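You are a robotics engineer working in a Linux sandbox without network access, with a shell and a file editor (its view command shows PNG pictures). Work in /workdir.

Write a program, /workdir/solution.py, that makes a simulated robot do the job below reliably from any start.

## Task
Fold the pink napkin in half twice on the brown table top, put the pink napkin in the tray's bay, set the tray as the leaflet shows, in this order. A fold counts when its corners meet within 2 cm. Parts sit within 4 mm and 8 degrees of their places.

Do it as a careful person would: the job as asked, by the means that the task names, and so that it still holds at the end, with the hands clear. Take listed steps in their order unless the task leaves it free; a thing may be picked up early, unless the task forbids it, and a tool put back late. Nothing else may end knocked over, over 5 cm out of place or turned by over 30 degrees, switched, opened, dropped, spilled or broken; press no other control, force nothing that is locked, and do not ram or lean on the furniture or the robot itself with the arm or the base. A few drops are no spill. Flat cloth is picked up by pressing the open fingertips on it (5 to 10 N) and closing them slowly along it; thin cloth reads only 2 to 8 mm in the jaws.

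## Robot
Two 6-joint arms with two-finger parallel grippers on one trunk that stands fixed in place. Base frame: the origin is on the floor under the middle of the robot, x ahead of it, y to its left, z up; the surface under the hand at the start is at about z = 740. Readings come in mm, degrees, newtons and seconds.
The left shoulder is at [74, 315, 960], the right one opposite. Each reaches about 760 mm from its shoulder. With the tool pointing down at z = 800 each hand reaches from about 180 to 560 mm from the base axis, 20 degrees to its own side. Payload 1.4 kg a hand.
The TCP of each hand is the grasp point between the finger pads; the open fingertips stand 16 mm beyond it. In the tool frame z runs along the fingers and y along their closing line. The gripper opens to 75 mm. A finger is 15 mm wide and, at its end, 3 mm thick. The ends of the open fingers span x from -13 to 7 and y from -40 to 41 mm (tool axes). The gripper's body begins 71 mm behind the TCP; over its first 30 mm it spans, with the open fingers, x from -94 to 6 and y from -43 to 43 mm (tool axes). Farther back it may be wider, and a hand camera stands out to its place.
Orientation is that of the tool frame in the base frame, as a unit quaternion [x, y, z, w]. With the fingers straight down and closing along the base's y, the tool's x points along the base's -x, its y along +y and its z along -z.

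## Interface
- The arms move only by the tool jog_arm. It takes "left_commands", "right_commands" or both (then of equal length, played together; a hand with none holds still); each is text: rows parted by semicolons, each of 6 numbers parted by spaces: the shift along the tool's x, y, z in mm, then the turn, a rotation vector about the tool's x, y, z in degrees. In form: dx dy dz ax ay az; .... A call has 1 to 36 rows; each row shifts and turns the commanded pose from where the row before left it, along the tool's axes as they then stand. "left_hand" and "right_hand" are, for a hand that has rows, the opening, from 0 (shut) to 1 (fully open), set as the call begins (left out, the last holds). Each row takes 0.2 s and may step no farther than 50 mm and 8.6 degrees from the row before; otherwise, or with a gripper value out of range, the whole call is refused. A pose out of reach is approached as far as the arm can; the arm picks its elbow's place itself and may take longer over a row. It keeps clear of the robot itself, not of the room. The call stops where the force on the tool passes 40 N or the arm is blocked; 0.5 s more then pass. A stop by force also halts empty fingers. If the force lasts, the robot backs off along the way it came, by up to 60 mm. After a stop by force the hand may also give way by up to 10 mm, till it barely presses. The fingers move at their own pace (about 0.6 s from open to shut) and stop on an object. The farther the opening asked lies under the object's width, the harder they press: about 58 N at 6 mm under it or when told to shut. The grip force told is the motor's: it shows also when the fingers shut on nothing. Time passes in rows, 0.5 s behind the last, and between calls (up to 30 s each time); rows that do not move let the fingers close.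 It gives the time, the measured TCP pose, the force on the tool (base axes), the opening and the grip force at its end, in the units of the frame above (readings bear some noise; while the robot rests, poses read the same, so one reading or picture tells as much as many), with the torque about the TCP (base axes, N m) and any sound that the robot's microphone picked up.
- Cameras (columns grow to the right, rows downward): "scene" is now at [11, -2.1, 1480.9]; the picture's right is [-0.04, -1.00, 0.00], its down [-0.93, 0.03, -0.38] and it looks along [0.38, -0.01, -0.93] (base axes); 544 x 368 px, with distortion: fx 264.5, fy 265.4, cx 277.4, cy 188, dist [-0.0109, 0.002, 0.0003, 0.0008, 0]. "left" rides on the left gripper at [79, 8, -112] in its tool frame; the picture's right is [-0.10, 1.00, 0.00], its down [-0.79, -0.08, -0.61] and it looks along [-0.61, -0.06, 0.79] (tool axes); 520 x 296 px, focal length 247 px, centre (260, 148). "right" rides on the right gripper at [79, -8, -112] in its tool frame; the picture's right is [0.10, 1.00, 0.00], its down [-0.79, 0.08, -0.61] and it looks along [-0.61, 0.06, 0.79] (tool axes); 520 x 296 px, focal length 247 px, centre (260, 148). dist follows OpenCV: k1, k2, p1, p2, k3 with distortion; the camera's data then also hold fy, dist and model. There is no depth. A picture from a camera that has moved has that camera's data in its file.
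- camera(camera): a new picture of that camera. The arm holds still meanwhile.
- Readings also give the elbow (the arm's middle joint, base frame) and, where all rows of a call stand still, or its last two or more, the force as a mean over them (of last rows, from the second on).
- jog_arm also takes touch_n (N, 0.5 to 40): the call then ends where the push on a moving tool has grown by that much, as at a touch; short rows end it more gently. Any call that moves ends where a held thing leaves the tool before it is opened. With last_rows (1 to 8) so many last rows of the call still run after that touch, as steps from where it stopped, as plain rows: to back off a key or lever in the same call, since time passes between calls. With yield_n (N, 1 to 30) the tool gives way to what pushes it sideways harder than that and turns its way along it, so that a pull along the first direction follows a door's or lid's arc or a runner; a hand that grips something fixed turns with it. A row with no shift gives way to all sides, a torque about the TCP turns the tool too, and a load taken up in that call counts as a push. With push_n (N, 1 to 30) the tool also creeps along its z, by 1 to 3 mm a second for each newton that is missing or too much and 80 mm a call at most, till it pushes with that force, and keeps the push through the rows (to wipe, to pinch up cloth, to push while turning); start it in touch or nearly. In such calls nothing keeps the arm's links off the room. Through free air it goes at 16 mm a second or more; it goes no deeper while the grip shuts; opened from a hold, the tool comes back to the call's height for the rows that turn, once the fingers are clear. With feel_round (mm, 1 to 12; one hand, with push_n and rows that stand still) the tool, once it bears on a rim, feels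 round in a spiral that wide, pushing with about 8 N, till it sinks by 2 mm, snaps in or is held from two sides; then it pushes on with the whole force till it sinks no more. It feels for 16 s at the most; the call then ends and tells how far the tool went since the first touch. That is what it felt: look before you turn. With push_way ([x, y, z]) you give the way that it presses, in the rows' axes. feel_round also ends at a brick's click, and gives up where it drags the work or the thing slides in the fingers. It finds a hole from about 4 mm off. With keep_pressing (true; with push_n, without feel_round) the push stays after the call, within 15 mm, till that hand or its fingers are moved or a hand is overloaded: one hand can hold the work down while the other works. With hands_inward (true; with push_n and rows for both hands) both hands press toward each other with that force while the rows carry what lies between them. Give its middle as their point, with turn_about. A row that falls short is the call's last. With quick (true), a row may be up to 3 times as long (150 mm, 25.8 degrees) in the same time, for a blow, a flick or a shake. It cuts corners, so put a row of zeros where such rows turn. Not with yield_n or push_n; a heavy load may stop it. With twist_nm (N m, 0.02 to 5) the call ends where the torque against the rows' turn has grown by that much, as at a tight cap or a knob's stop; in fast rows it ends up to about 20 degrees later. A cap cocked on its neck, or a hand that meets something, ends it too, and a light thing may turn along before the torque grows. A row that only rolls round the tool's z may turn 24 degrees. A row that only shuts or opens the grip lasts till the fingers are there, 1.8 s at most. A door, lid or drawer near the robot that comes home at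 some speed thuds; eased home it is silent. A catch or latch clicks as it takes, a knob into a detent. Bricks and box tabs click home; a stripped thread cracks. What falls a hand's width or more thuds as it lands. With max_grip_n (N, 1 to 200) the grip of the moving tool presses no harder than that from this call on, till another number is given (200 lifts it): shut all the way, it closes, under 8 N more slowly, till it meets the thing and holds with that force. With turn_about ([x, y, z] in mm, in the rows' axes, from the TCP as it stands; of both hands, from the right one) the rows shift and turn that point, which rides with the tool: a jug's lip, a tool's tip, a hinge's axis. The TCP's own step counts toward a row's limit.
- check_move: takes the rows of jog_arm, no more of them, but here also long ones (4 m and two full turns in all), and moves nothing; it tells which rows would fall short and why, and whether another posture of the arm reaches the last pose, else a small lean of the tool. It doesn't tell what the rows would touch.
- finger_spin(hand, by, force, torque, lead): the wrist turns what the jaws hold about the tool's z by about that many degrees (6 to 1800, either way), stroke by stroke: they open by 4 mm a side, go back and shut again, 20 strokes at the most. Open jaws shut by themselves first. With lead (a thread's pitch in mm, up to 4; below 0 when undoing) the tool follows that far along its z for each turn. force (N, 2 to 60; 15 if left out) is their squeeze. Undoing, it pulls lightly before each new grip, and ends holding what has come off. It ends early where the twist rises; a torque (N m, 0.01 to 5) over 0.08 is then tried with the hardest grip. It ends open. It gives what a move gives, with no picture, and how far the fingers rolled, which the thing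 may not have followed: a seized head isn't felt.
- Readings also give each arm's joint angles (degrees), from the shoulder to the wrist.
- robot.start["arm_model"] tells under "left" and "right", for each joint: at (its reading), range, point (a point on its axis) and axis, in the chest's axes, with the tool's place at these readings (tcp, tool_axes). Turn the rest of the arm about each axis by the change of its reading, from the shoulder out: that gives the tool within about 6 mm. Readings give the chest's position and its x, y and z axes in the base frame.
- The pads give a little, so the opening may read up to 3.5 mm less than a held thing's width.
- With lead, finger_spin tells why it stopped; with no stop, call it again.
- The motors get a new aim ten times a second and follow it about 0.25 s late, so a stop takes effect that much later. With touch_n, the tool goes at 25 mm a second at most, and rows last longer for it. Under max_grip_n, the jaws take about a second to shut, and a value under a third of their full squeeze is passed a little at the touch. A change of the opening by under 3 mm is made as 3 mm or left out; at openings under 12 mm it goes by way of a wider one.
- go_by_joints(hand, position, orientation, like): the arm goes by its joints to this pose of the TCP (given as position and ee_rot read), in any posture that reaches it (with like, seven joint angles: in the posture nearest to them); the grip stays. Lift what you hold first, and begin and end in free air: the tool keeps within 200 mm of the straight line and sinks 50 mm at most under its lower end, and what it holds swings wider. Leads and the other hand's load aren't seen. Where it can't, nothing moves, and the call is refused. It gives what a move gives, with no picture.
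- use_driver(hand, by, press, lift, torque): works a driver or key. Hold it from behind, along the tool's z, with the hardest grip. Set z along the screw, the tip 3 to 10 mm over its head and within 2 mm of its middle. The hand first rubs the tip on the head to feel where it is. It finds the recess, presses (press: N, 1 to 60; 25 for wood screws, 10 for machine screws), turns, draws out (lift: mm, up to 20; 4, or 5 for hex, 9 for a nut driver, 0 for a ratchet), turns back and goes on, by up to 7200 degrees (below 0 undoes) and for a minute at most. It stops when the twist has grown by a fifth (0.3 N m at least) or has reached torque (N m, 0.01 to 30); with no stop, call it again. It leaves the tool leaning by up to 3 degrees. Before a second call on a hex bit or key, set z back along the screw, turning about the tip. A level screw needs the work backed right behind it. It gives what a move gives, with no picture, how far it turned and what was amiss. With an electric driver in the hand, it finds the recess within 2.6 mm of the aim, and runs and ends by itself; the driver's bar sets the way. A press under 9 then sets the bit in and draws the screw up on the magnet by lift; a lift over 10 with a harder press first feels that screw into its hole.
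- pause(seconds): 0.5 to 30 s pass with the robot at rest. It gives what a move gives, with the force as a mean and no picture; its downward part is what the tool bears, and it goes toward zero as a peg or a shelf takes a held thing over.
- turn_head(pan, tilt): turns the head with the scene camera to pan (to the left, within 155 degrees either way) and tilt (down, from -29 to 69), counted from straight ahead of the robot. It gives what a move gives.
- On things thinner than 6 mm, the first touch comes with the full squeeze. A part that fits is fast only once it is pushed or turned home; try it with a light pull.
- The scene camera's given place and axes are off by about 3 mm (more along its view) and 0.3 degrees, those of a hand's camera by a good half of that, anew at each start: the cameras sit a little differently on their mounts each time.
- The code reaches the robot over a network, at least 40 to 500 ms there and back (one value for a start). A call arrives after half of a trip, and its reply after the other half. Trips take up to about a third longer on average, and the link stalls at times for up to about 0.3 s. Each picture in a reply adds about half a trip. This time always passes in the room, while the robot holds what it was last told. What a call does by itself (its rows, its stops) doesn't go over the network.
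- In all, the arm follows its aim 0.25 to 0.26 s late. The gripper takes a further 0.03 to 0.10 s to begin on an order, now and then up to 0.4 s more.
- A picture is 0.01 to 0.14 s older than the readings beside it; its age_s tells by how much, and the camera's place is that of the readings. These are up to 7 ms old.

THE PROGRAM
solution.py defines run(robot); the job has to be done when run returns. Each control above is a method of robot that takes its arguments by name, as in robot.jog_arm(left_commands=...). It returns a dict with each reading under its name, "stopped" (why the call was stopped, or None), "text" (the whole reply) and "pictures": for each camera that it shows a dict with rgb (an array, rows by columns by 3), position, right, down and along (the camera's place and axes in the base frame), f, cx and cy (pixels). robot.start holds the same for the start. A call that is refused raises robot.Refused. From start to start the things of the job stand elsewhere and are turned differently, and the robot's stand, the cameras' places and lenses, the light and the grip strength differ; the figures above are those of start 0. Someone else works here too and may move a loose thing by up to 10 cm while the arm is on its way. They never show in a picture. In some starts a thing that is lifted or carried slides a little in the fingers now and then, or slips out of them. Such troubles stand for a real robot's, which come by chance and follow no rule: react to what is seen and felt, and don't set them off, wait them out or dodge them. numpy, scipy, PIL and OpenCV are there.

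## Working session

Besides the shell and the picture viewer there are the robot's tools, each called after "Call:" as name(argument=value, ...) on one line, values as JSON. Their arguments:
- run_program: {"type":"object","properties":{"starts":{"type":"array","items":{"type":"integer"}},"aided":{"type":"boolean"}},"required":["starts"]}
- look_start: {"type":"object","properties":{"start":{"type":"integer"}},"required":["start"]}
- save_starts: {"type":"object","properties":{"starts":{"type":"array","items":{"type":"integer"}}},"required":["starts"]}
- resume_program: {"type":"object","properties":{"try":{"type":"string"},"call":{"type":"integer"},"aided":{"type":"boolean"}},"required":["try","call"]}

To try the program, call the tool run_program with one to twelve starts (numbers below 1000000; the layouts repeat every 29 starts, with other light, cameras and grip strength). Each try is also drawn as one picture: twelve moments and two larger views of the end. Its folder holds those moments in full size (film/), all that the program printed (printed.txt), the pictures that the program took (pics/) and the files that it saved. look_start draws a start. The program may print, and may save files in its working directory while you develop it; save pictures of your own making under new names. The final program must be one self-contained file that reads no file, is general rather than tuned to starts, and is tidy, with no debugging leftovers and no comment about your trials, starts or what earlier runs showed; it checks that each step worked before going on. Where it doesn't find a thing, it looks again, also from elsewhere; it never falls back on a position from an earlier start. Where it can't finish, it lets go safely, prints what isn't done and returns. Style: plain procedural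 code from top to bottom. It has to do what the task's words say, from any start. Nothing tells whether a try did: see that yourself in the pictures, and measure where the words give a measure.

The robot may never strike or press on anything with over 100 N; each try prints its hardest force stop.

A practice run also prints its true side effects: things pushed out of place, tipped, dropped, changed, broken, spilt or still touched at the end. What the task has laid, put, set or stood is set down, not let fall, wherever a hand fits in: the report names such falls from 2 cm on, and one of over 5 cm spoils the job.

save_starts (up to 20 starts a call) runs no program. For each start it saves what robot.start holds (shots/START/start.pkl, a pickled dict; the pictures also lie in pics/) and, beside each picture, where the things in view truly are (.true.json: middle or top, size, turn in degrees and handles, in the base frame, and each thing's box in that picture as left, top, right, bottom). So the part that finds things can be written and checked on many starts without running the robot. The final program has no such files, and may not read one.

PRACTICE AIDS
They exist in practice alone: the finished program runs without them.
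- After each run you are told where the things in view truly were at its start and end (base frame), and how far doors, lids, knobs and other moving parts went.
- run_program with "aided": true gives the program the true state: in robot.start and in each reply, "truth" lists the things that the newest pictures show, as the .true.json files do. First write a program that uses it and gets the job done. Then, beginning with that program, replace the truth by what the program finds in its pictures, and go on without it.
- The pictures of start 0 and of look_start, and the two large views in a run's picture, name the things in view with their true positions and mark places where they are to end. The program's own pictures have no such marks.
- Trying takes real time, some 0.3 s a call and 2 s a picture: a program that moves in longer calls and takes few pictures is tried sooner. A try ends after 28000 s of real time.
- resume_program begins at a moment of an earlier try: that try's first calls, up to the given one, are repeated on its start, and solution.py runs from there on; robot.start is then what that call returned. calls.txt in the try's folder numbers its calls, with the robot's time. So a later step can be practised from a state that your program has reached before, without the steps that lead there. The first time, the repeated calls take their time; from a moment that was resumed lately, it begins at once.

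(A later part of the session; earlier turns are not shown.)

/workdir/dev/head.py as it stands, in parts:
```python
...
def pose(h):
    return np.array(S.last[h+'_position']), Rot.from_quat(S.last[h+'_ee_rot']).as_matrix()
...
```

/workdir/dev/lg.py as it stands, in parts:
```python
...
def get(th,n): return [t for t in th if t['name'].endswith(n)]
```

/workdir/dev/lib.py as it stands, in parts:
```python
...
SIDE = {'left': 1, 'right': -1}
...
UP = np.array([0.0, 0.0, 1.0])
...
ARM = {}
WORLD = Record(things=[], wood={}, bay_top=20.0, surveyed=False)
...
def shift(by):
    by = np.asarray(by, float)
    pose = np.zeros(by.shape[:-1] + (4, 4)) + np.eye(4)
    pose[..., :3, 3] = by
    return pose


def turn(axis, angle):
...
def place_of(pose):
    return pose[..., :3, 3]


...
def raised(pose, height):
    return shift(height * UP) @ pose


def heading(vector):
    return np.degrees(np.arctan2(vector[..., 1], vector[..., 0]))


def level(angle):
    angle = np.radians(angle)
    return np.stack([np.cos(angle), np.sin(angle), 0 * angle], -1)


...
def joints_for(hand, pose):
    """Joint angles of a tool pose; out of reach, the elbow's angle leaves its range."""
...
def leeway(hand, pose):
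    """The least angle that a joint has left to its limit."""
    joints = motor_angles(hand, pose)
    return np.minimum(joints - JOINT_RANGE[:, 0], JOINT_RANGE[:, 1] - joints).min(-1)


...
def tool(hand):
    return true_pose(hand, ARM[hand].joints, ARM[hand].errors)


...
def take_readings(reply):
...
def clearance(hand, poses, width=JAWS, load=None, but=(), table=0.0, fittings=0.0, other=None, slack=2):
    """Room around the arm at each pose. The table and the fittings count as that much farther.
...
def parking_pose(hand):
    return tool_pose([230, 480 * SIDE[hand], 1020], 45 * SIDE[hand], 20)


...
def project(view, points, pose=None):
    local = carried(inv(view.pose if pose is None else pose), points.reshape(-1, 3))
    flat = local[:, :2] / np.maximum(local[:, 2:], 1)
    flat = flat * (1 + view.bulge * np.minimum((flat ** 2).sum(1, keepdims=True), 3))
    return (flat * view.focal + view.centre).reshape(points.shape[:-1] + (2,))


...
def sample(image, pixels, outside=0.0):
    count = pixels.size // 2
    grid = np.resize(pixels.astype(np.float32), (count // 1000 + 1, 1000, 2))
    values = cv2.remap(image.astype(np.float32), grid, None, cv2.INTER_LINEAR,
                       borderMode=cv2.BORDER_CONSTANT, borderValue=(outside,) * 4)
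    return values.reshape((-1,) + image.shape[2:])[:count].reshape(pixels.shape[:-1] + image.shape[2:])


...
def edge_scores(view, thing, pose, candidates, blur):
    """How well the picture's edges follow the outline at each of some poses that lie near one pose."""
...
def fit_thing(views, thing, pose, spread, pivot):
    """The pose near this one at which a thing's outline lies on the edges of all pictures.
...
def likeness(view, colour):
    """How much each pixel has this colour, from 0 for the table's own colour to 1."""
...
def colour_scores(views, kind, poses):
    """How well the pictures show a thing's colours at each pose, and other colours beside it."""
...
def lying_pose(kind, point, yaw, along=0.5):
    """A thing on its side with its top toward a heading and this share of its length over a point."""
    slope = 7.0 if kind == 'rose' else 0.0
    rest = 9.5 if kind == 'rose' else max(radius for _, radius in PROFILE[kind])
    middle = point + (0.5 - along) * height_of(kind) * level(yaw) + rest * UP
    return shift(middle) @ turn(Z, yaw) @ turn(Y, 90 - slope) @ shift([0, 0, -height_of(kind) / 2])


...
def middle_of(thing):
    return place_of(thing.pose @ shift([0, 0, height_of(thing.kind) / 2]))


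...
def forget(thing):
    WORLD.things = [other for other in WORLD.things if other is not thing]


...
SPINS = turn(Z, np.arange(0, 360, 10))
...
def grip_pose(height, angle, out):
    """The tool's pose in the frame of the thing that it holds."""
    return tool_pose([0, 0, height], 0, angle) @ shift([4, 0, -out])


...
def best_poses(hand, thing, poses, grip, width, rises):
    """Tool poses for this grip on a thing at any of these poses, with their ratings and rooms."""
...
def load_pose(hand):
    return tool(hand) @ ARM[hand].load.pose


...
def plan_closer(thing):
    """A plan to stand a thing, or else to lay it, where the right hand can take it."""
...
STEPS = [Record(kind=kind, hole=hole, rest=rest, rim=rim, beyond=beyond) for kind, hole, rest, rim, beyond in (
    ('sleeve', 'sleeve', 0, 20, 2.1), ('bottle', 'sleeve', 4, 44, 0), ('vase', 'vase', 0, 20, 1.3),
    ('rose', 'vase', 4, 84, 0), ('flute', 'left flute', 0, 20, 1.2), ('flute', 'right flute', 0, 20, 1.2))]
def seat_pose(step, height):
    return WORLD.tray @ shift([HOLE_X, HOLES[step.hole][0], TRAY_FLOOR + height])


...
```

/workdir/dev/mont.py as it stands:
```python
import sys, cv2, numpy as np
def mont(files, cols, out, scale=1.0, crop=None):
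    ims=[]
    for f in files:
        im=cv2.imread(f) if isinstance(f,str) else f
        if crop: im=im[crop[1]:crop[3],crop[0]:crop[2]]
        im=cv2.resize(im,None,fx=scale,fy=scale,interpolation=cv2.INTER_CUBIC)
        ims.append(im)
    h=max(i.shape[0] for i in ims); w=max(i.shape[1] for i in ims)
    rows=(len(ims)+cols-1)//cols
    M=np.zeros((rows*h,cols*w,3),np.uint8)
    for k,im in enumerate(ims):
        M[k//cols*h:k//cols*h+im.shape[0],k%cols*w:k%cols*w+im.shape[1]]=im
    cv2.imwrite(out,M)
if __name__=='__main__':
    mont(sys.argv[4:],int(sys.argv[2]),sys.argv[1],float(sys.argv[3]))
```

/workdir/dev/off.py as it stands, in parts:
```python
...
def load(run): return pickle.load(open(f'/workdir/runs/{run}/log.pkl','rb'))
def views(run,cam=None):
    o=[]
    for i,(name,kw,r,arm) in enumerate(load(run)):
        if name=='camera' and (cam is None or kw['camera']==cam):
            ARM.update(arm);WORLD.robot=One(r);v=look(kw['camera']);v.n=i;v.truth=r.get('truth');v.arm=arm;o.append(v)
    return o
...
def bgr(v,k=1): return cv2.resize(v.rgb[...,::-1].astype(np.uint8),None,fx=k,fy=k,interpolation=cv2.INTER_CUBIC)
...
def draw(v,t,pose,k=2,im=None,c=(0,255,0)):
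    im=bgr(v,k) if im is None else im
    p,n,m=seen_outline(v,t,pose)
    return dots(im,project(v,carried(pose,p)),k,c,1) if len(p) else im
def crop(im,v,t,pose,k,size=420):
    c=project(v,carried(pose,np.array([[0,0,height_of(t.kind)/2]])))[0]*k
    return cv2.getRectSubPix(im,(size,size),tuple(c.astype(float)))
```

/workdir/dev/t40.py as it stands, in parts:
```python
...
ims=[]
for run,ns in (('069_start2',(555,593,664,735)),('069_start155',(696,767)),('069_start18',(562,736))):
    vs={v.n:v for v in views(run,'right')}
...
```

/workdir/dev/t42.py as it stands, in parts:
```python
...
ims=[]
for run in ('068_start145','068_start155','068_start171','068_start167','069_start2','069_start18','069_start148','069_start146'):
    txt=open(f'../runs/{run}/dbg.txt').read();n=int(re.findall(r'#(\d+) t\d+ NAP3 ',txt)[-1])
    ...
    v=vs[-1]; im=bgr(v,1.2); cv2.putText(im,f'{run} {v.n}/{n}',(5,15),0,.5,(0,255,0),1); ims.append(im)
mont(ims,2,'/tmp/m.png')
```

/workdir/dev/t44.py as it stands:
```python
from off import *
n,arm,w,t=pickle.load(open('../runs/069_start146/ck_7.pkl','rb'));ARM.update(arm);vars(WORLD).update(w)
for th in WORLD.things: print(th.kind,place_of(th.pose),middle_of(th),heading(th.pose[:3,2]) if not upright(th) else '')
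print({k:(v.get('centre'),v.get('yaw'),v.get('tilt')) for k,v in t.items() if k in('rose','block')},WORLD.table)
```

```bash
cd /workdir/dev; cat >> t44.py <<'E'
for h in SIDE: ARM[h].joints=joints_for(h,parking_pose(h))
rose=[t for t in WORLD.things if t.kind=='rose'][0]
for drop in (0,1):
  if drop: WORLD.things=[t for t in WORLD.things if t.kind!='flute']
  for hold in product((80,62,30),(83,-83,98,-68,68,-98,113,-53,53,-113,125,-40,40,-125),(9,)):
    grip=grip_pose(*hold)
    tools,rating,room=best_poses('left',rose,rose.pose[None],grip,18,[25])
    al=(rose.pose@SPINS@grip); al=al[(al[:,2,2]<-.2)&(abs(al[:,2,1])<.35)]
    if len(al): print(drop,hold,len(al),'leeway',[round(leeway('left',e).max()) for e in (al,raised(al,25),al@shift([0,0,-85]))],'room',room.max(initial=-99).round())
print(plan_closer(rose))
E
python3 t44.py | tail -n +9 | awk '$NF>-90 || /None|name/' | cut -c1-200
```

```text
0 (80, 83, 9) 5 leeway [37, 38, 39] room -6.0
0 (80, 98, 9) 5 leeway [25, 26, 33] room -11.0
0 (80, 68, 9) 5 leeway [45, 44, 33] room 13.0
0 (80, 113, 9) 5 leeway [14, 16, 23] room -11.0
0 (80, 53, 9) 5 leeway [38, 34, 19] room -10.0
0 (80, -113, 9) 5 leeway [5, 5, 17] room -35.0
0 (80, 125, 9) 5 leeway [8, 8, 18] room -14.0
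0 (80, 40, 9) 5 leeway [24, 21, 5] room -20.0
0 (80, -125, 9) 5 leeway [8, 7, 18] room -44.0
0 (62, 83, 9) 5 leeway [33, 34, 36] room -8.0
0 (62, 98, 9) 5 leeway [22, 23, 31] room -11.0
0 (62, 68, 9) 5 leeway [45, 41, 35] room 12.0
0 (62, 113, 9) 5 leeway [13, 14, 22] room -10.0
0 (62, 53, 9) 5 leeway [42, 37, 21] room 5.0
0 (62, -113, 9) 5 leeway [9, 8, 18] room -44.0
0 (62, 125, 9) 5 leeway [8, 8, 19] room -16.0
0 (62, 40, 9) 5 leeway [28, 24, 8] room -19.0
0 (62, -125, 9) 5 leeway [11, 9, 20] room -46.0
0 (30, 83, 9) 5 leeway [27, 28, 36] room -10.0
0 (30, 98, 9) 5 leeway [18, 19, 27] room -11.0
0 (30, 68, 9) 5 leeway [38, 38, 37] room 3.0
0 (30, -98, 9) 5 leeway [11, 12, 21] room -34.0
0 (30, 113, 9) 5 leeway [11, 12, 22] room -17.0
0 (30, 53, 9) 5 leeway [44, 42, 26] room 8.0
0 (30, -113, 9) 5 leeway [11, 10, 21] room -42.0
0 (30, 125, 9) 5 leeway [9, 9, 15] room -31.0
0 (30, 40, 9) 5 leeway [34, 30, 14] room -22.0
0 (30, -125, 9) 5 leeway [16, 13, 25] room -42.0
1 (80, 83, 9) 5 leeway [37, 38, 39] room -6.0
1 (80, 98, 9) 5 leeway [25, 26, 33] room -11.0
1 (80, 68, 9) 5 leeway [45, 44, 33] room 13.0
1 (80, 113, 9) 5 leeway [14, 16, 23] room -11.0
1 (80, 53, 9) 5 leeway [38, 34, 19] room -10.0
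1 (80, -113, 9) 5 leeway [5, 5, 17] room -35.0
1 (80, 125, 9) 5 leeway [8, 8, 18] room -14.0
1 (80, 40, 9) 5 leeway [24, 21, 5] room -19.0
1 (80, -125, 9) 5 leeway [8, 7, 18] room -44.0
1 (62, 83, 9) 5 leeway [33, 34, 36] room -8.0
1 (62, 98, 9) 5 leeway [22, 23, 31] room -11.0
1 (62, 68, 9) 5 leeway [45, 41, 35] room 12.0
1 (62, 113, 9) 5 leeway [13, 14, 22] room -10.0
1 (62, 53, 9) 5 leeway [42, 37, 21] room 5.0
1 (62, -113, 9) 5 leeway [9, 8, 18] room -44.0
1 (62, 125, 9) 5 leeway [8, 8, 19] room -16.0
1 (62, 40, 9) 5 leeway [28, 24, 8] room -19.0
1 (62, -125, 9) 5 leeway [11, 9, 20] room -46.0
1 (30, 83, 9) 5 leeway [27, 28, 36] room -10.0
1 (30, 98, 9) 5 leeway [18, 19, 27] room -11.0
1 (30, 68, 9) 5 leeway [38, 38, 37] room 3.0
1 (30, -98, 9) 5 leeway [11, 12, 21] room -34.0
1 (30, 113, 9) 5 leeway [11, 12, 22] room -17.0
1 (30, 53, 9) 5 leeway [44, 42, 26] room 8.0
1 (30, -113, 9) 5 leeway [11, 10, 21] room -42.0
1 (30, 125, 9) 5 leeway [9, 9, 15] room -31.0
1 (30, 40, 9) 5 leeway [34, 30, 14] room -22.0
1 (30, -125, 9) 5 leeway [16, 13, 25] room -42.0
None
```

```bash
cd /workdir/dev; cat > t45.py <<'E'
from off import *
ims=[]
for run,ck,ns in (('069_start155',7,(570,611)),('069_start2',7,(467,)),('069_start4',5,(309,)),('069_start12',5,(541,)),('069_start164',7,(603,))):
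    n,arm,w,t=pickle.load(open(f'../runs/{run}/ck_{ck}.pkl','rb'));vars(WORLD).update(w)
    vs={v.n:v for v in views(run,'left')}
    for n in ns:
        v=vs[min(vs,key=lambda k:abs(k-n))];ARM.update(v.arm);load=ARM['right'].load
        WORLD.things=[t for t in w['things'] if t.seat is not None]
        pose,agree=fit_thing([v],load,load_pose('right'),[6,6,6,2,4,2],tool('right'))
        im=draw(v,load,load_pose('right'),3,None,(255,0,0));im=draw(v,load,pose,3,im)
        holder=[t for t in WORLD.things if t.kind==('vase' if load.kind=='rose' else 'sleeve')][0]
        im=draw(v,holder,holder.pose,3,im,(0,255,255))
        c=project(v,(place_of(pose)+20*UP)[None])[0]*3
        im=cv2.getRectSubPix(im,(420,640),tuple(c.astype(float)));cv2.putText(im,f'{run} {v.n} {agree:.2f}',(5,15),0,.5,(0,255,0),1); ims.append(im)
mont(ims,3,'/tmp/m.png')
E
python3 t45.py
```

```text
(no output)
```

View /tmp/m.png

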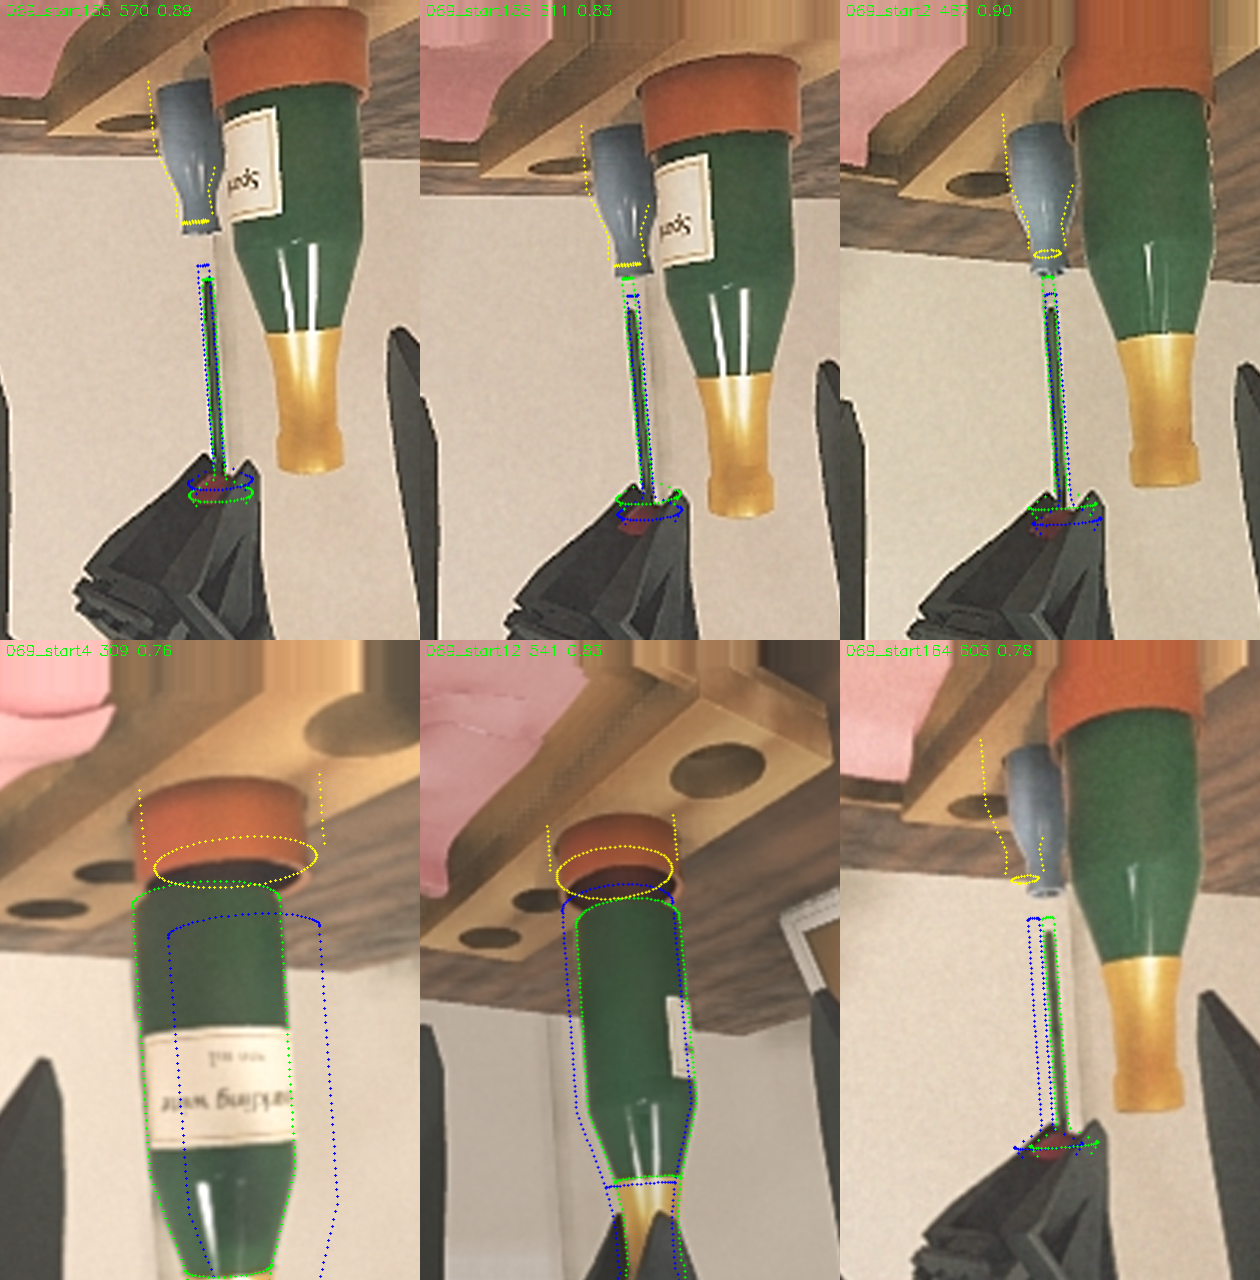

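```bash
cd /workdir/runs; grep -h -B1 "D touch" 069_start12/dbg.txt | cut -c1-120; echo; grep -h -B1 "D touch" 069_start{0,4,18,148,155,160,20,164,150,146,2}/dbg.txt | grep lags | sed 's/.*lags//' | tr -s ' ' | tr '\n' ' '; echo; grep -h -A4 "D touch" 069*/dbg.txt | grep AIM | sed 's/.*err//' | tr '\n' ';'; echo; grep -h "D low\|D wob" 069*/dbg.txt | awk '{print $4,$5}' | sed 's/\[.*//' | tr '\n' ' ' | sed 's/low /L/g; s/wob /w/g' | cut -c1-1500
```

```text
#253 t593   lags [1.4 0.6 1.3 4.1 5.4]
#253 t593 D touch -2
--
#306 t681   lags [-1.8  0.5  2.3  3.4]
#306 t681 D touch -2
--
#456 t1007   lags [1.4 2.  2.8 3.8 1.2 1.3 4.1 6.4]
#456 t1007 D touch 3

 [1.1 0.7 2.1 1.7 1.3 2.7 2.2 3.3 5.6]  [-1.5 -0.5 -0.5 1.7 4.1]  [2.2 3.2 4.3 3.5 3.8 4.7 4. 3.7 6.1 8.3]  [ 0. 0.6 -0.5 0.8 2.3 4.6]  [-1.3 0.3 0.2 0.4 0.3 2. 4.2]  [-0.3 0. 0. -0.3 0.3 2.9 5.1]  [-1.1 -1.5 -1.1 0.9 3.1]  [-2.5 -0.6 1.5 0.7 3.2]  [-0.7 -2.9 -0.4 1.8]  [1.2 2.5 2.9 5.2 7.7]  [2.5 2.8 2.8 3.9 5.6 8.1]  [0.3 2.7 5.1]  [1.1 1.2 1.9 4.3 6.6]  [-0.5 -0.3 -0.1 2.2 4.7]  [-3.5 -1. 1.2]  [0.5 1.2 1. 0.1 2.4 4.7]  [ 0.6 1.2 -0. -0.5 0.3 1.6 3.9 6.7]  [-1.1 -0.3 -0.6 0.3 2.5 5.7]  [1.1 1.4 1.8 2. 2.1 2.1 2.6 5.1 7.3]  [-0.9 -0.5 -0.2 0.6 -0.8 1.5 3.8]  [-2.2 -1.2 -1.8 -1.3 1. 3.4]  [ 0.8 -0.1 0.7 -0.1 1. 3.1 5.5]  [2.4 0.1 1.3 3. 2.4 2.4 2.3 4.5 6.9]  [-3.4 -1.2 -2.1 -0.1 1.5]  [-3.3 -0.4 1.7]  [ 0. -0.8 0.4 -0.7 -0.2 0.1 1.4 3.8]  [ 0.8 -0.1 1.1 0.9 0.8 2.9 5. ]  [-0.4 -0.2 -0.6 -1.2 0.4 2.7 5.1]  [-1.3 -1.7 0. 2.3 4.6]  [-1. -1.3 -1.8 -0.6 1.7 4.2]  [ 0.9 -2.4 -1.5 -0.2 1.8 4.1]  [-0.7 -1.5 0.7 3.1]  [-2.7 -1.1 -0.5 -0.1 1.7 4.1]  [0.1 2.6 1.9 3.4 2.1 3.1 4.8]  [-4.5 -2.4 0.1] 
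 0,1,0 t0; 0,1,-1 t0; -1,-1,1 t0; 0,1,0 t1; 6,2,-7 t1; 9,2,-11 t0; 0,0,0 t1; 1,0,-1 t1; -1,-1,1 t1; 1,0,0 t1; -1,-1,2 t1; 0,-1,0 t1; 1,-1,1 t1; -2,0,2 t2; -1,-1,2 t1; 0,0,1 t1; -2,-1,1 t1; 0,1,2 t1; 0,1,-1 t1; -11,-8,0 t1; -1,0,1 t0; 0,1,1 t1; -1,0,1 t2; 0,0,0 t1; -1,-1,2 t1; -1,0,1 t1; -1,0,1 t0; -2,2,0 t4; -1,-2,1 t3; 0,0,0 t1; 0,-1,3 t2; 0,1,0 t4; 0,0,0 t1; 0,0,0 t1; 0,0,0 t1; 0,5,-9 t1; -1,-1,2 t2; -1,-1,2 t0;
L4 w2 L19 L0 w11 L40 L20 L70 w69 L69 w69 L69 w69 L70 w70 L70 w70 L80 L20 L5 w16 L20 L2 w1 L2 w7 L8 w7 L7 w7 L10 w10 L10 w10 L10 w10 L4 w5 L18 L4 w6 L19 L39 L19 L19 L1 w4 L18 w21 L40 L18 L0 w0 L77 L20 L19 L2 w3 L2 w1 L2 w5 L17 L37 L19 L67 w66 L67 w67 L68 w68 L67 w67 L67 w67 L68 w67 L68 w67 L67 w67 L4 w7 L20 L39 L19 L67 w67 L79 L18 L5 w6 L14 w12 L-1 w-2 L0 w0 L5 w7 L20 L41 L19 L68 w68 L7 w11 L76 L0 w5 L19 L19 L16 L42 L1 w12 L19 L68 w68 L68 w67 L68 w69 L69 w69 L72 w72 L68 w68 L68 w69 L72 w73 L2 w6 L17 L0 w9 L34 w38 L38 L19 L78 L-3 w0 L1 w0 L1 w11 L19 L-2 w7 L15 L5 w10 L16 L0 w0 L0 w0 L40 L0 w9 L18 L79 L19 L16 L0 w9 L38 L15 L78 L19 L10 w9 L9 w8 L9 w7 L19 L3 w7 L15 
```

```bash
cd /workdir/runs; grep -B8 -A12 "err -11,-8,0\|err 0,5,-9" 069*/dbg.txt | grep -v "lags\|run up" | sed 's/069_start//; s/.dbg.txt//' | cut -c1-100; cd ../dev; cat > t46.py <<'E'
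from off import *
vs=[v for v in views('069_start155') if 803<=v.n<=862]
print([(v.n,v.camera) for v in vs])
ims=[]
for v in vs:
    im=bgr(v,.8);cv2.putText(im,f'{v.n}',(5,15),0,.5,(0,255,0),1); ims.append(im)
mont(ims,3,'/tmp/m.png')
E
python3 t46.py
```

```text
160-#426 t955 D wob -2[-5,0]
160-#429 t958   load 0.77 1 [-0.4  0.3 -3.8] tilt [-0.6 -0.1]
160-#429 t958   hole 0.24 [-4.5  6.5  0. ]
160-#429 t958 AIM err -1,-1,-1 t0
160-#436 t967 D touch 1
160-#439 t970   load 0.79 1 [ 0.  -0.6  0.1] tilt [-0.1  0.4]
160-#439 t970   hole 0.19 [8.8 7.2 0. ]
160:#439 t970 AIM err -11,-8,0 t1
160-#446 t984 D low 0[2,-1]
160-#447 t991 D wob 0[-1,0]
160-#450 t994   load 0.72 1 [ 0.3  0.  -0.1] tilt [-0.2 -0.3]
160-#450 t994   hole 0.27 [-9.7 -8.3  0. ]
160-#450 t994 AIM err 0,1,0 t1
160-#458 t1005 D low 5[-1,-1]
--
20-#656 t1280 gripped 44.2 of 45.0
20-#660 t1294   load 0.98 1 [0.9 3.7 1.7] tilt [-1.1 -1.5]
20-#660 t1294   hole 0.41 [-2.4  4.1  0. ]
20-#660 t1294 AIM err 0,3,-4 t1
20-#664 t1300 D touch -4
20-#667 t1302   load 0.97 1 [ 0.1  0.4 -1. ] tilt [0.1 0.2]
20-#667 t1302   hole 0.47 [1.3 1.4 0. ]
20:#667 t1302 AIM err 0,5,-9 t1
20-#680 t1322 D low 10[1,0]
20-#681 t1328 D wob 9[1,1]
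20-#684 t1332   load 0.92 1 [-2.1 -5.2  0.9] tilt [1.2 3.1]
20-#684 t1332   hole 0.34 [-0.4 -2.6  0. ]
20-#684 t1332 AIM err 0,5,-8 t4
[(808, 'scene'), (810, 'left'), (812, 'left'), (814, 'left'), (816, 'left'), (818, 'left'), (820, 'left'), (823, 'scene'), (825, 'right'), (833, 'right'), (845, 'right'), (851, 'scene'), (853, 'left'), (855, 'left'), (857, 'left'), (860, 'scene'), (862, 'left')]
```

View /tmp/m.png

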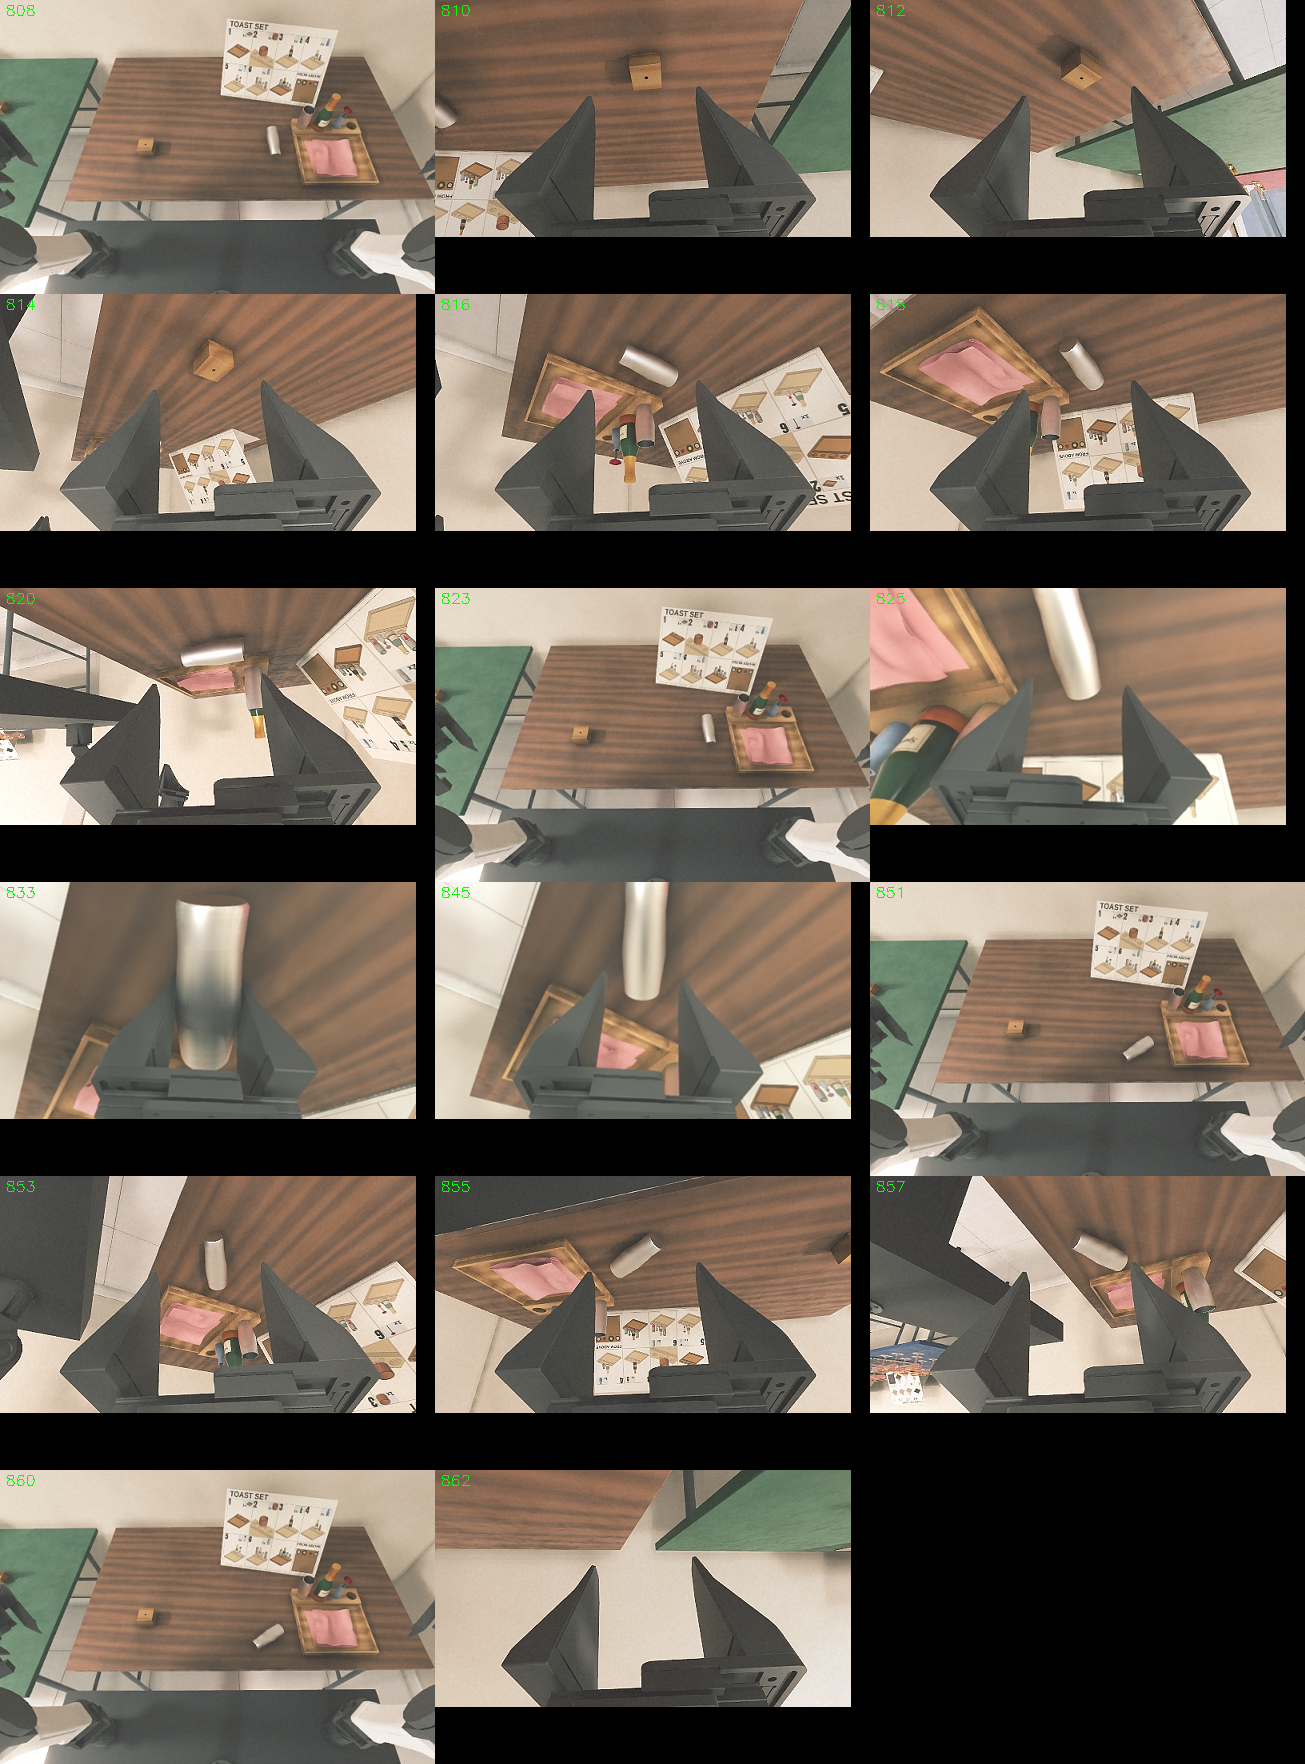

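```bash
cd /workdir/dev; cat > t47.py <<'E'
from off import *
run='069_start155'
n,arm,w,t=pickle.load(open(f'../runs/{run}/ck_9.pkl','rb'));vars(WORLD).update(w)
known=[t for t in WORLD.things if t.seat is not None or t.kind=='block']
allv={v.n:v for v in views(run) if 803<=v.n<=862}
ims=[]
for ns in ((808,816,818,820),(851,853,855,857),(825,),(845,)):
    vs=[allv[n] for n in ns];WORLD.things=known
    tr=[x for x in vs[0].truth if 'flute' in x['name'] and x['tilt']>45][0];print(tr['centre'],tr['yaw'],tr['tilt'],tr.get('size'))
    c=np.array(tr['centre'],float);c[2]=740
    for v in vs:
        likeness(v,np.ones(3));px=project(v,(c+22*UP)[None]+np.linspace(-15,15,5)[:,None]*level(tr['yaw']));
        if ns[0]>850: print(v.n,(100*sample(v.tints,px[None])[0]).astype(int).tolist())
    for yaw in (tr['yaw']+90,tr['yaw']-90):
        th=Record(kind='flute',pose=lying_pose('flute',c,yaw))
        for sp in ([7,7,2,.5,.5,5],[7,7,3,3,3,5]):
            pose,ag=fit_thing(vs,th,th.pose,sp,shift(middle_of(th)))
            print(ns[0],yaw,'agree %.2f'%ag,place_of(pose-th.pose),'slope %.1f'%np.degrees(np.arcsin(pose[2,2])),'edge %.3f'%np.mean([edge_scores(v,th,pose,pose[None],.8) for v in vs]),'col %.2f'%colour_scores(vs,'flute',pose[None])[0])
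        for v in vs[-2:]: ims.append(crop(draw(v,th,pose,3),v,th,pose,3,320))
mont(ims,4,'/tmp/m.png')
E
python3 t47.py
```

```text
[482.0, -205.0, 762.0] -79.0 87 [47.0, 45.0, 118.0]
808 11.0 agree 0.60 [-2.6 13.7 -0.2] slope 0.4 edge 0.506 col 0.31
808 11.0 agree 0.70 [-2.2 11.6 -4.4] slope 3.4 edge 0.590 col 0.31
808 -169.0 agree 0.42 [-0.3 -4.   4.6] slope -0.2 edge 0.350 col 0.31
808 -169.0 agree 0.54 [-0.3 -3.6  6. ] slope -5.5 edge 0.469 col 0.36
[373.0, -170.0, 762.0] -138.0 87 [47.0, 45.0, 118.0]
851 [[-12, 5, 43], [-12, 6, 46], [-13, 8, 46], [-14, 8, 46], [-14, 8, 36]]
853 [[-11, 7, 46], [-14, 8, 54], [-15, 8, 52], [-14, 9, 53], [-13, 9, 54]]
855 [[-14, 8, 44], [-15, 8, 41], [-14, 8, 44], [-13, 7, 41], [-11, 5, 20]]
857 [[-6, 4, 28], [-9, 5, 49], [-11, 7, 54], [-11, 7, 51], [-11, 6, 50]]
851 -48.0 agree 0.58 [7.4 1.9 0.7] slope 0.9 edge 0.549 col 0.23
851 -48.0 agree 0.63 [ 5.7  5.6 -2.1] slope 3.2 edge 0.587 col 0.23
851 -228.0 agree 0.31 [-5.6 -7.6  1.4] slope 0.2 edge 0.361 col 0.24
851 -228.0 agree 0.51 [-9.5 -2.3  8.1] slope -5.3 edge 0.442 col 0.35
[482.0, -205.0, 762.0] -79.0 87 [47.0, 45.0, 118.0]
825 11.0 agree 0.71 [ 0.4 15.6  1.1] slope 0.1 edge 0.557 col 0.27
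825 11.0 agree 0.75 [ 0.  15.3 -1.4] slope 2.6 edge 0.540 col 0.27
825 -169.0 agree 0.44 [ 2.3 -6.1  0.4] slope -0.0 edge 0.277 col 0.26
825 -169.0 agree 0.34 [ 1.2 -2.   2.8] slope -1.4 edge 0.280 col 0.26
[373.0, -170.0, 762.0] -138.0 87 [47.0, 45.0, 118.0]
845 -48.0 agree 0.67 [5.2 4.3 0.6] slope 0.1 edge 0.524 col 0.19
845 -48.0 agree 0.69 [ 4.8  5.1 -1.1] slope 1.8 edge 0.531 col 0.19
845 -228.0 agree 0.29 [-7.1 -3.3  0.1] slope 0.0 edge 0.272 col 0.24
845 -228.0 agree 0.30 [-6.8 -3.7 -0.5] slope 0.2 edge 0.271 col 0.24
```

View /tmp/m.png

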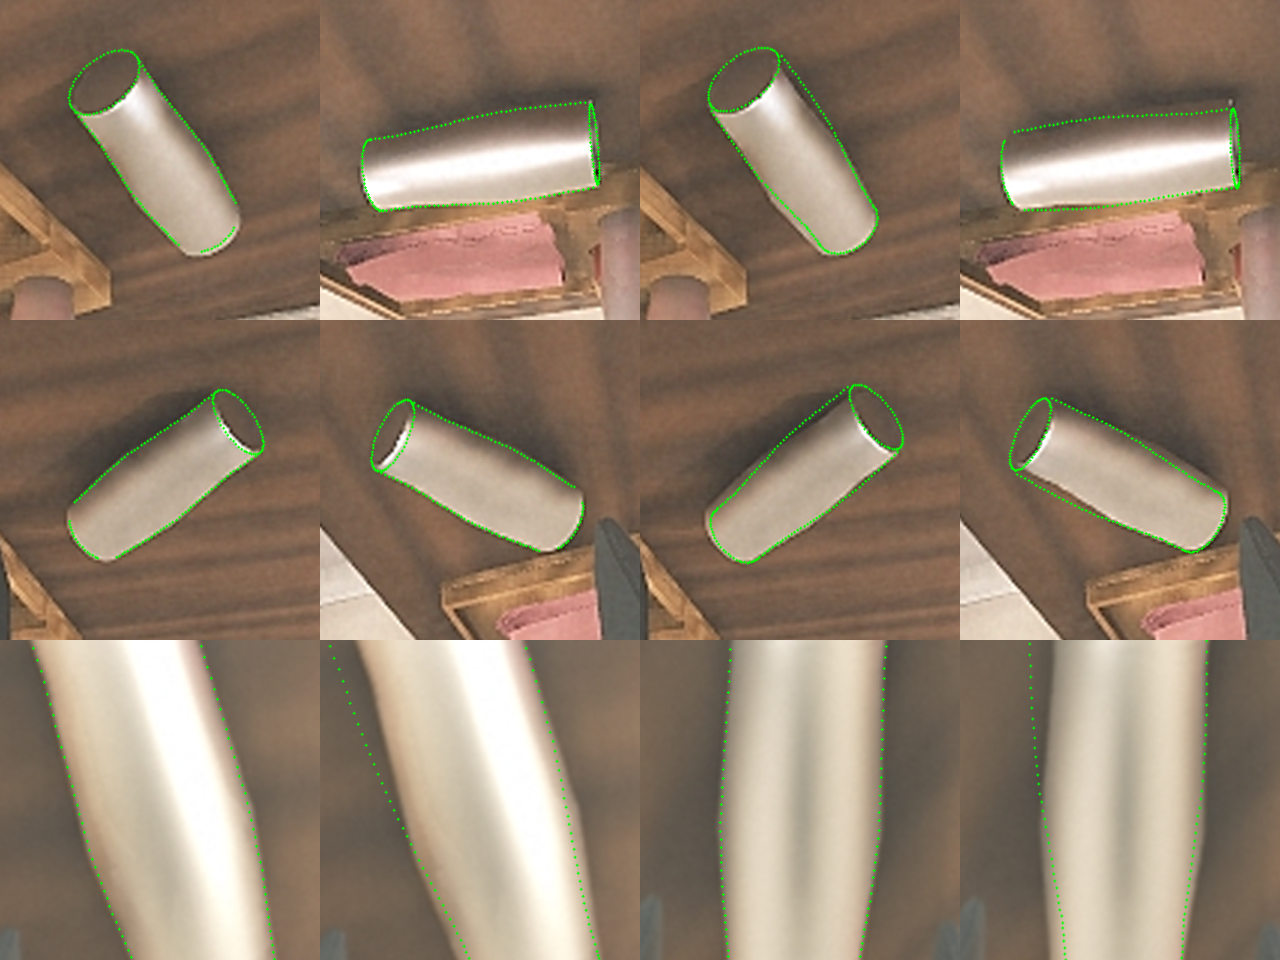

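```bash
cd /workdir/dev; cat > t48.py <<'E'
from off import *
for run,ck,n in (('069_start12',5,541),('069_start4',5,309),('069_start150',7,817),('069_start2',8,593)):
    _,arm,w,t=pickle.load(open(f'../runs/{run}/ck_{ck}.pkl','rb'));vars(WORLD).update(w)
    log=[e for e in load(run) if e[3] is not None]
    ARM.update(log[n+(n!=817)][3]);take_readings(log[n][2]);ld=ARM['right'].load
    near=min((t for t in WORLD.things if t.kind==ld.kind),key=lambda t:t.pose[1,3]);forget(near)
    step=[s for s in STEPS if s.kind==ld.kind][0]
    lp=load_pose('right');spin=turn(Z,heading(lp[:3,0]))
    print(run,ld.kind,'tool',place_of(tool('right')),'left',place_of(tool('left')),'leeway',leeway('right',tool('right')),joints_for('right',tool('right')))
    for d in (0,-10,10,-20,20):
        way=np.array([shift(place_of(seat_pose(step,h)))@spin@turn(Z,d)@inv(ld.pose) for h in (step.rest,step.rim,step.rim+30)])
        print('  ',d,leeway('right',way),clearance('right',way,ld.width,table=13,fittings=12,slack=-99),clearance('right',way,ld.width,table=13,fittings=12,slack=-99,other=parking_pose('left')))
E
python3 t48.py
```

```text
Traceback (most recent call last):
  File "/workdir/dev/t48.py", line 5, in <module>
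    ARM.update(log[n+(n!=817)][3]);take_readings(log[n][2]);ld=ARM['right'].load
                                   ~~~~~~~~~~~~~^^^^^^^^^^^
  File "/workdir/dev/lib.py", line 188, in take_readings
    pose = shift(reply[hand + '_position'])
                 ~~~~~^^^^^^^^^^^^^^^^^^^^
KeyError: 'left_position'
```

```bash
cd /workdir/dev; sed -i "s/take_readings(log\[n\]\[2\]);/take_readings([e for e in log[:n+1] if 'left_position' in e[2]][-1][2]);/" t48.py; python3 t48.py
```

```text
069_start12 bottle tool [ 597.9 -342.   961.9] left [ 473.7 -184.5  924. ] leeway 17.038681797243783 [-4.9 48.6 41.5 61.3 87.5 -3.9]
   0 [32.6 20.5  3.4] [96.6 89.5 88.5] [ 97.9 137.9 167.9]
   -10 [32.6 20.6  3.5] [77.8 66.5 63.4] [ 97.9 137.9 167.9]
   10 [31.  18.3 -3.6] [ 97.9 106.1 108.7] [ 97.9 137.9 167.9]
   -20 [31.1 18.4 -2.8] [61.3 46.7 41.7] [ 97.9 137.9 167.9]
   20 [27.6 13.2 -9.2] [ 97.9 110.9 112.1] [ 97.9 137.9 167.9]
069_start4 bottle tool [ 596.4 -299.4  967.6] left [ 519.3 -207.1  869.9] leeway 29.413695331988265 [-0.1 44.7 47.7 57.2 89.7  0.3]
   0 [41.9 32.1 21.5] [40.9 46.5 60.4] [ 95.8 135.8 165.8]
   -10 [41.4 31.5 20.6] [17.3 23.5 42.3] [ 95.8 135.8 165.8]
   10 [41.1 31.1 20.1] [64.2 69.8 80.7] [ 95.8 135.8 165.8]
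   -20 [39.5 29.2 17.4] [-6.   3.3 28.3] [ 95.8 135.8 165.8]
   20 [38.9 28.4 16.3] [71.7 78.3 92.1] [ 95.8 135.8 165.8]
069_start150 rose tool [ 506.8 -411.7  950.7] left [ 416.8 -266.2  909.1] leeway 49.413824634116054 [-15.3   6.7 122.9  -8.4  85.8  -2.2]
   0 [38.5 46.1 50.4] [ 7.4 32.7 40.6] [ 7.4 32.7 40.6]
   -10 [38.5 46.2 50.4] [ 7.4 25.1 39. ] [ 7.4 25.1 39. ]
   10 [40.2 47.8 52.1] [ 7.4 36.8 40.7] [ 7.4 36.8 40.7]
   -20 [40.3 47.9 52.1] [ 2.9 17.5 37.1] [ 2.9 17.5 37.1]
   20 [43.5 51.2 55.5] [ 7.4 38.1 40.6] [ 7.4 38.1 40.6]
069_start2 flute tool [ 550.3 -268.1  849.1] left [ 230.   482.3 1016.9] leeway 24.751887808011894 [  8.8  55.2  53.4  70.8 119.6  88.7]
   0 [31.2 27.6 21.8] [ 1.2 -0.   7.8] [ 1.2 -0.   7.8]
   -10 [20.8 20.7 14.8] [ 3.5  2.4 15.2] [ 3.5  2.4 15.2]
   10 [37.8 34.3 28.6] [-3.1 -2.6  3.7] [-3.1 -2.6  3.7]
   -20 [10.2 10.2  7.6] [ 1.1 -0.1  9.3] [ 1.1 -0.1  9.3]
   20 [44.1 40.6 34.9] [-6.8 -7.9 -0.1] [-6.8 -7.9 -0.1]
```

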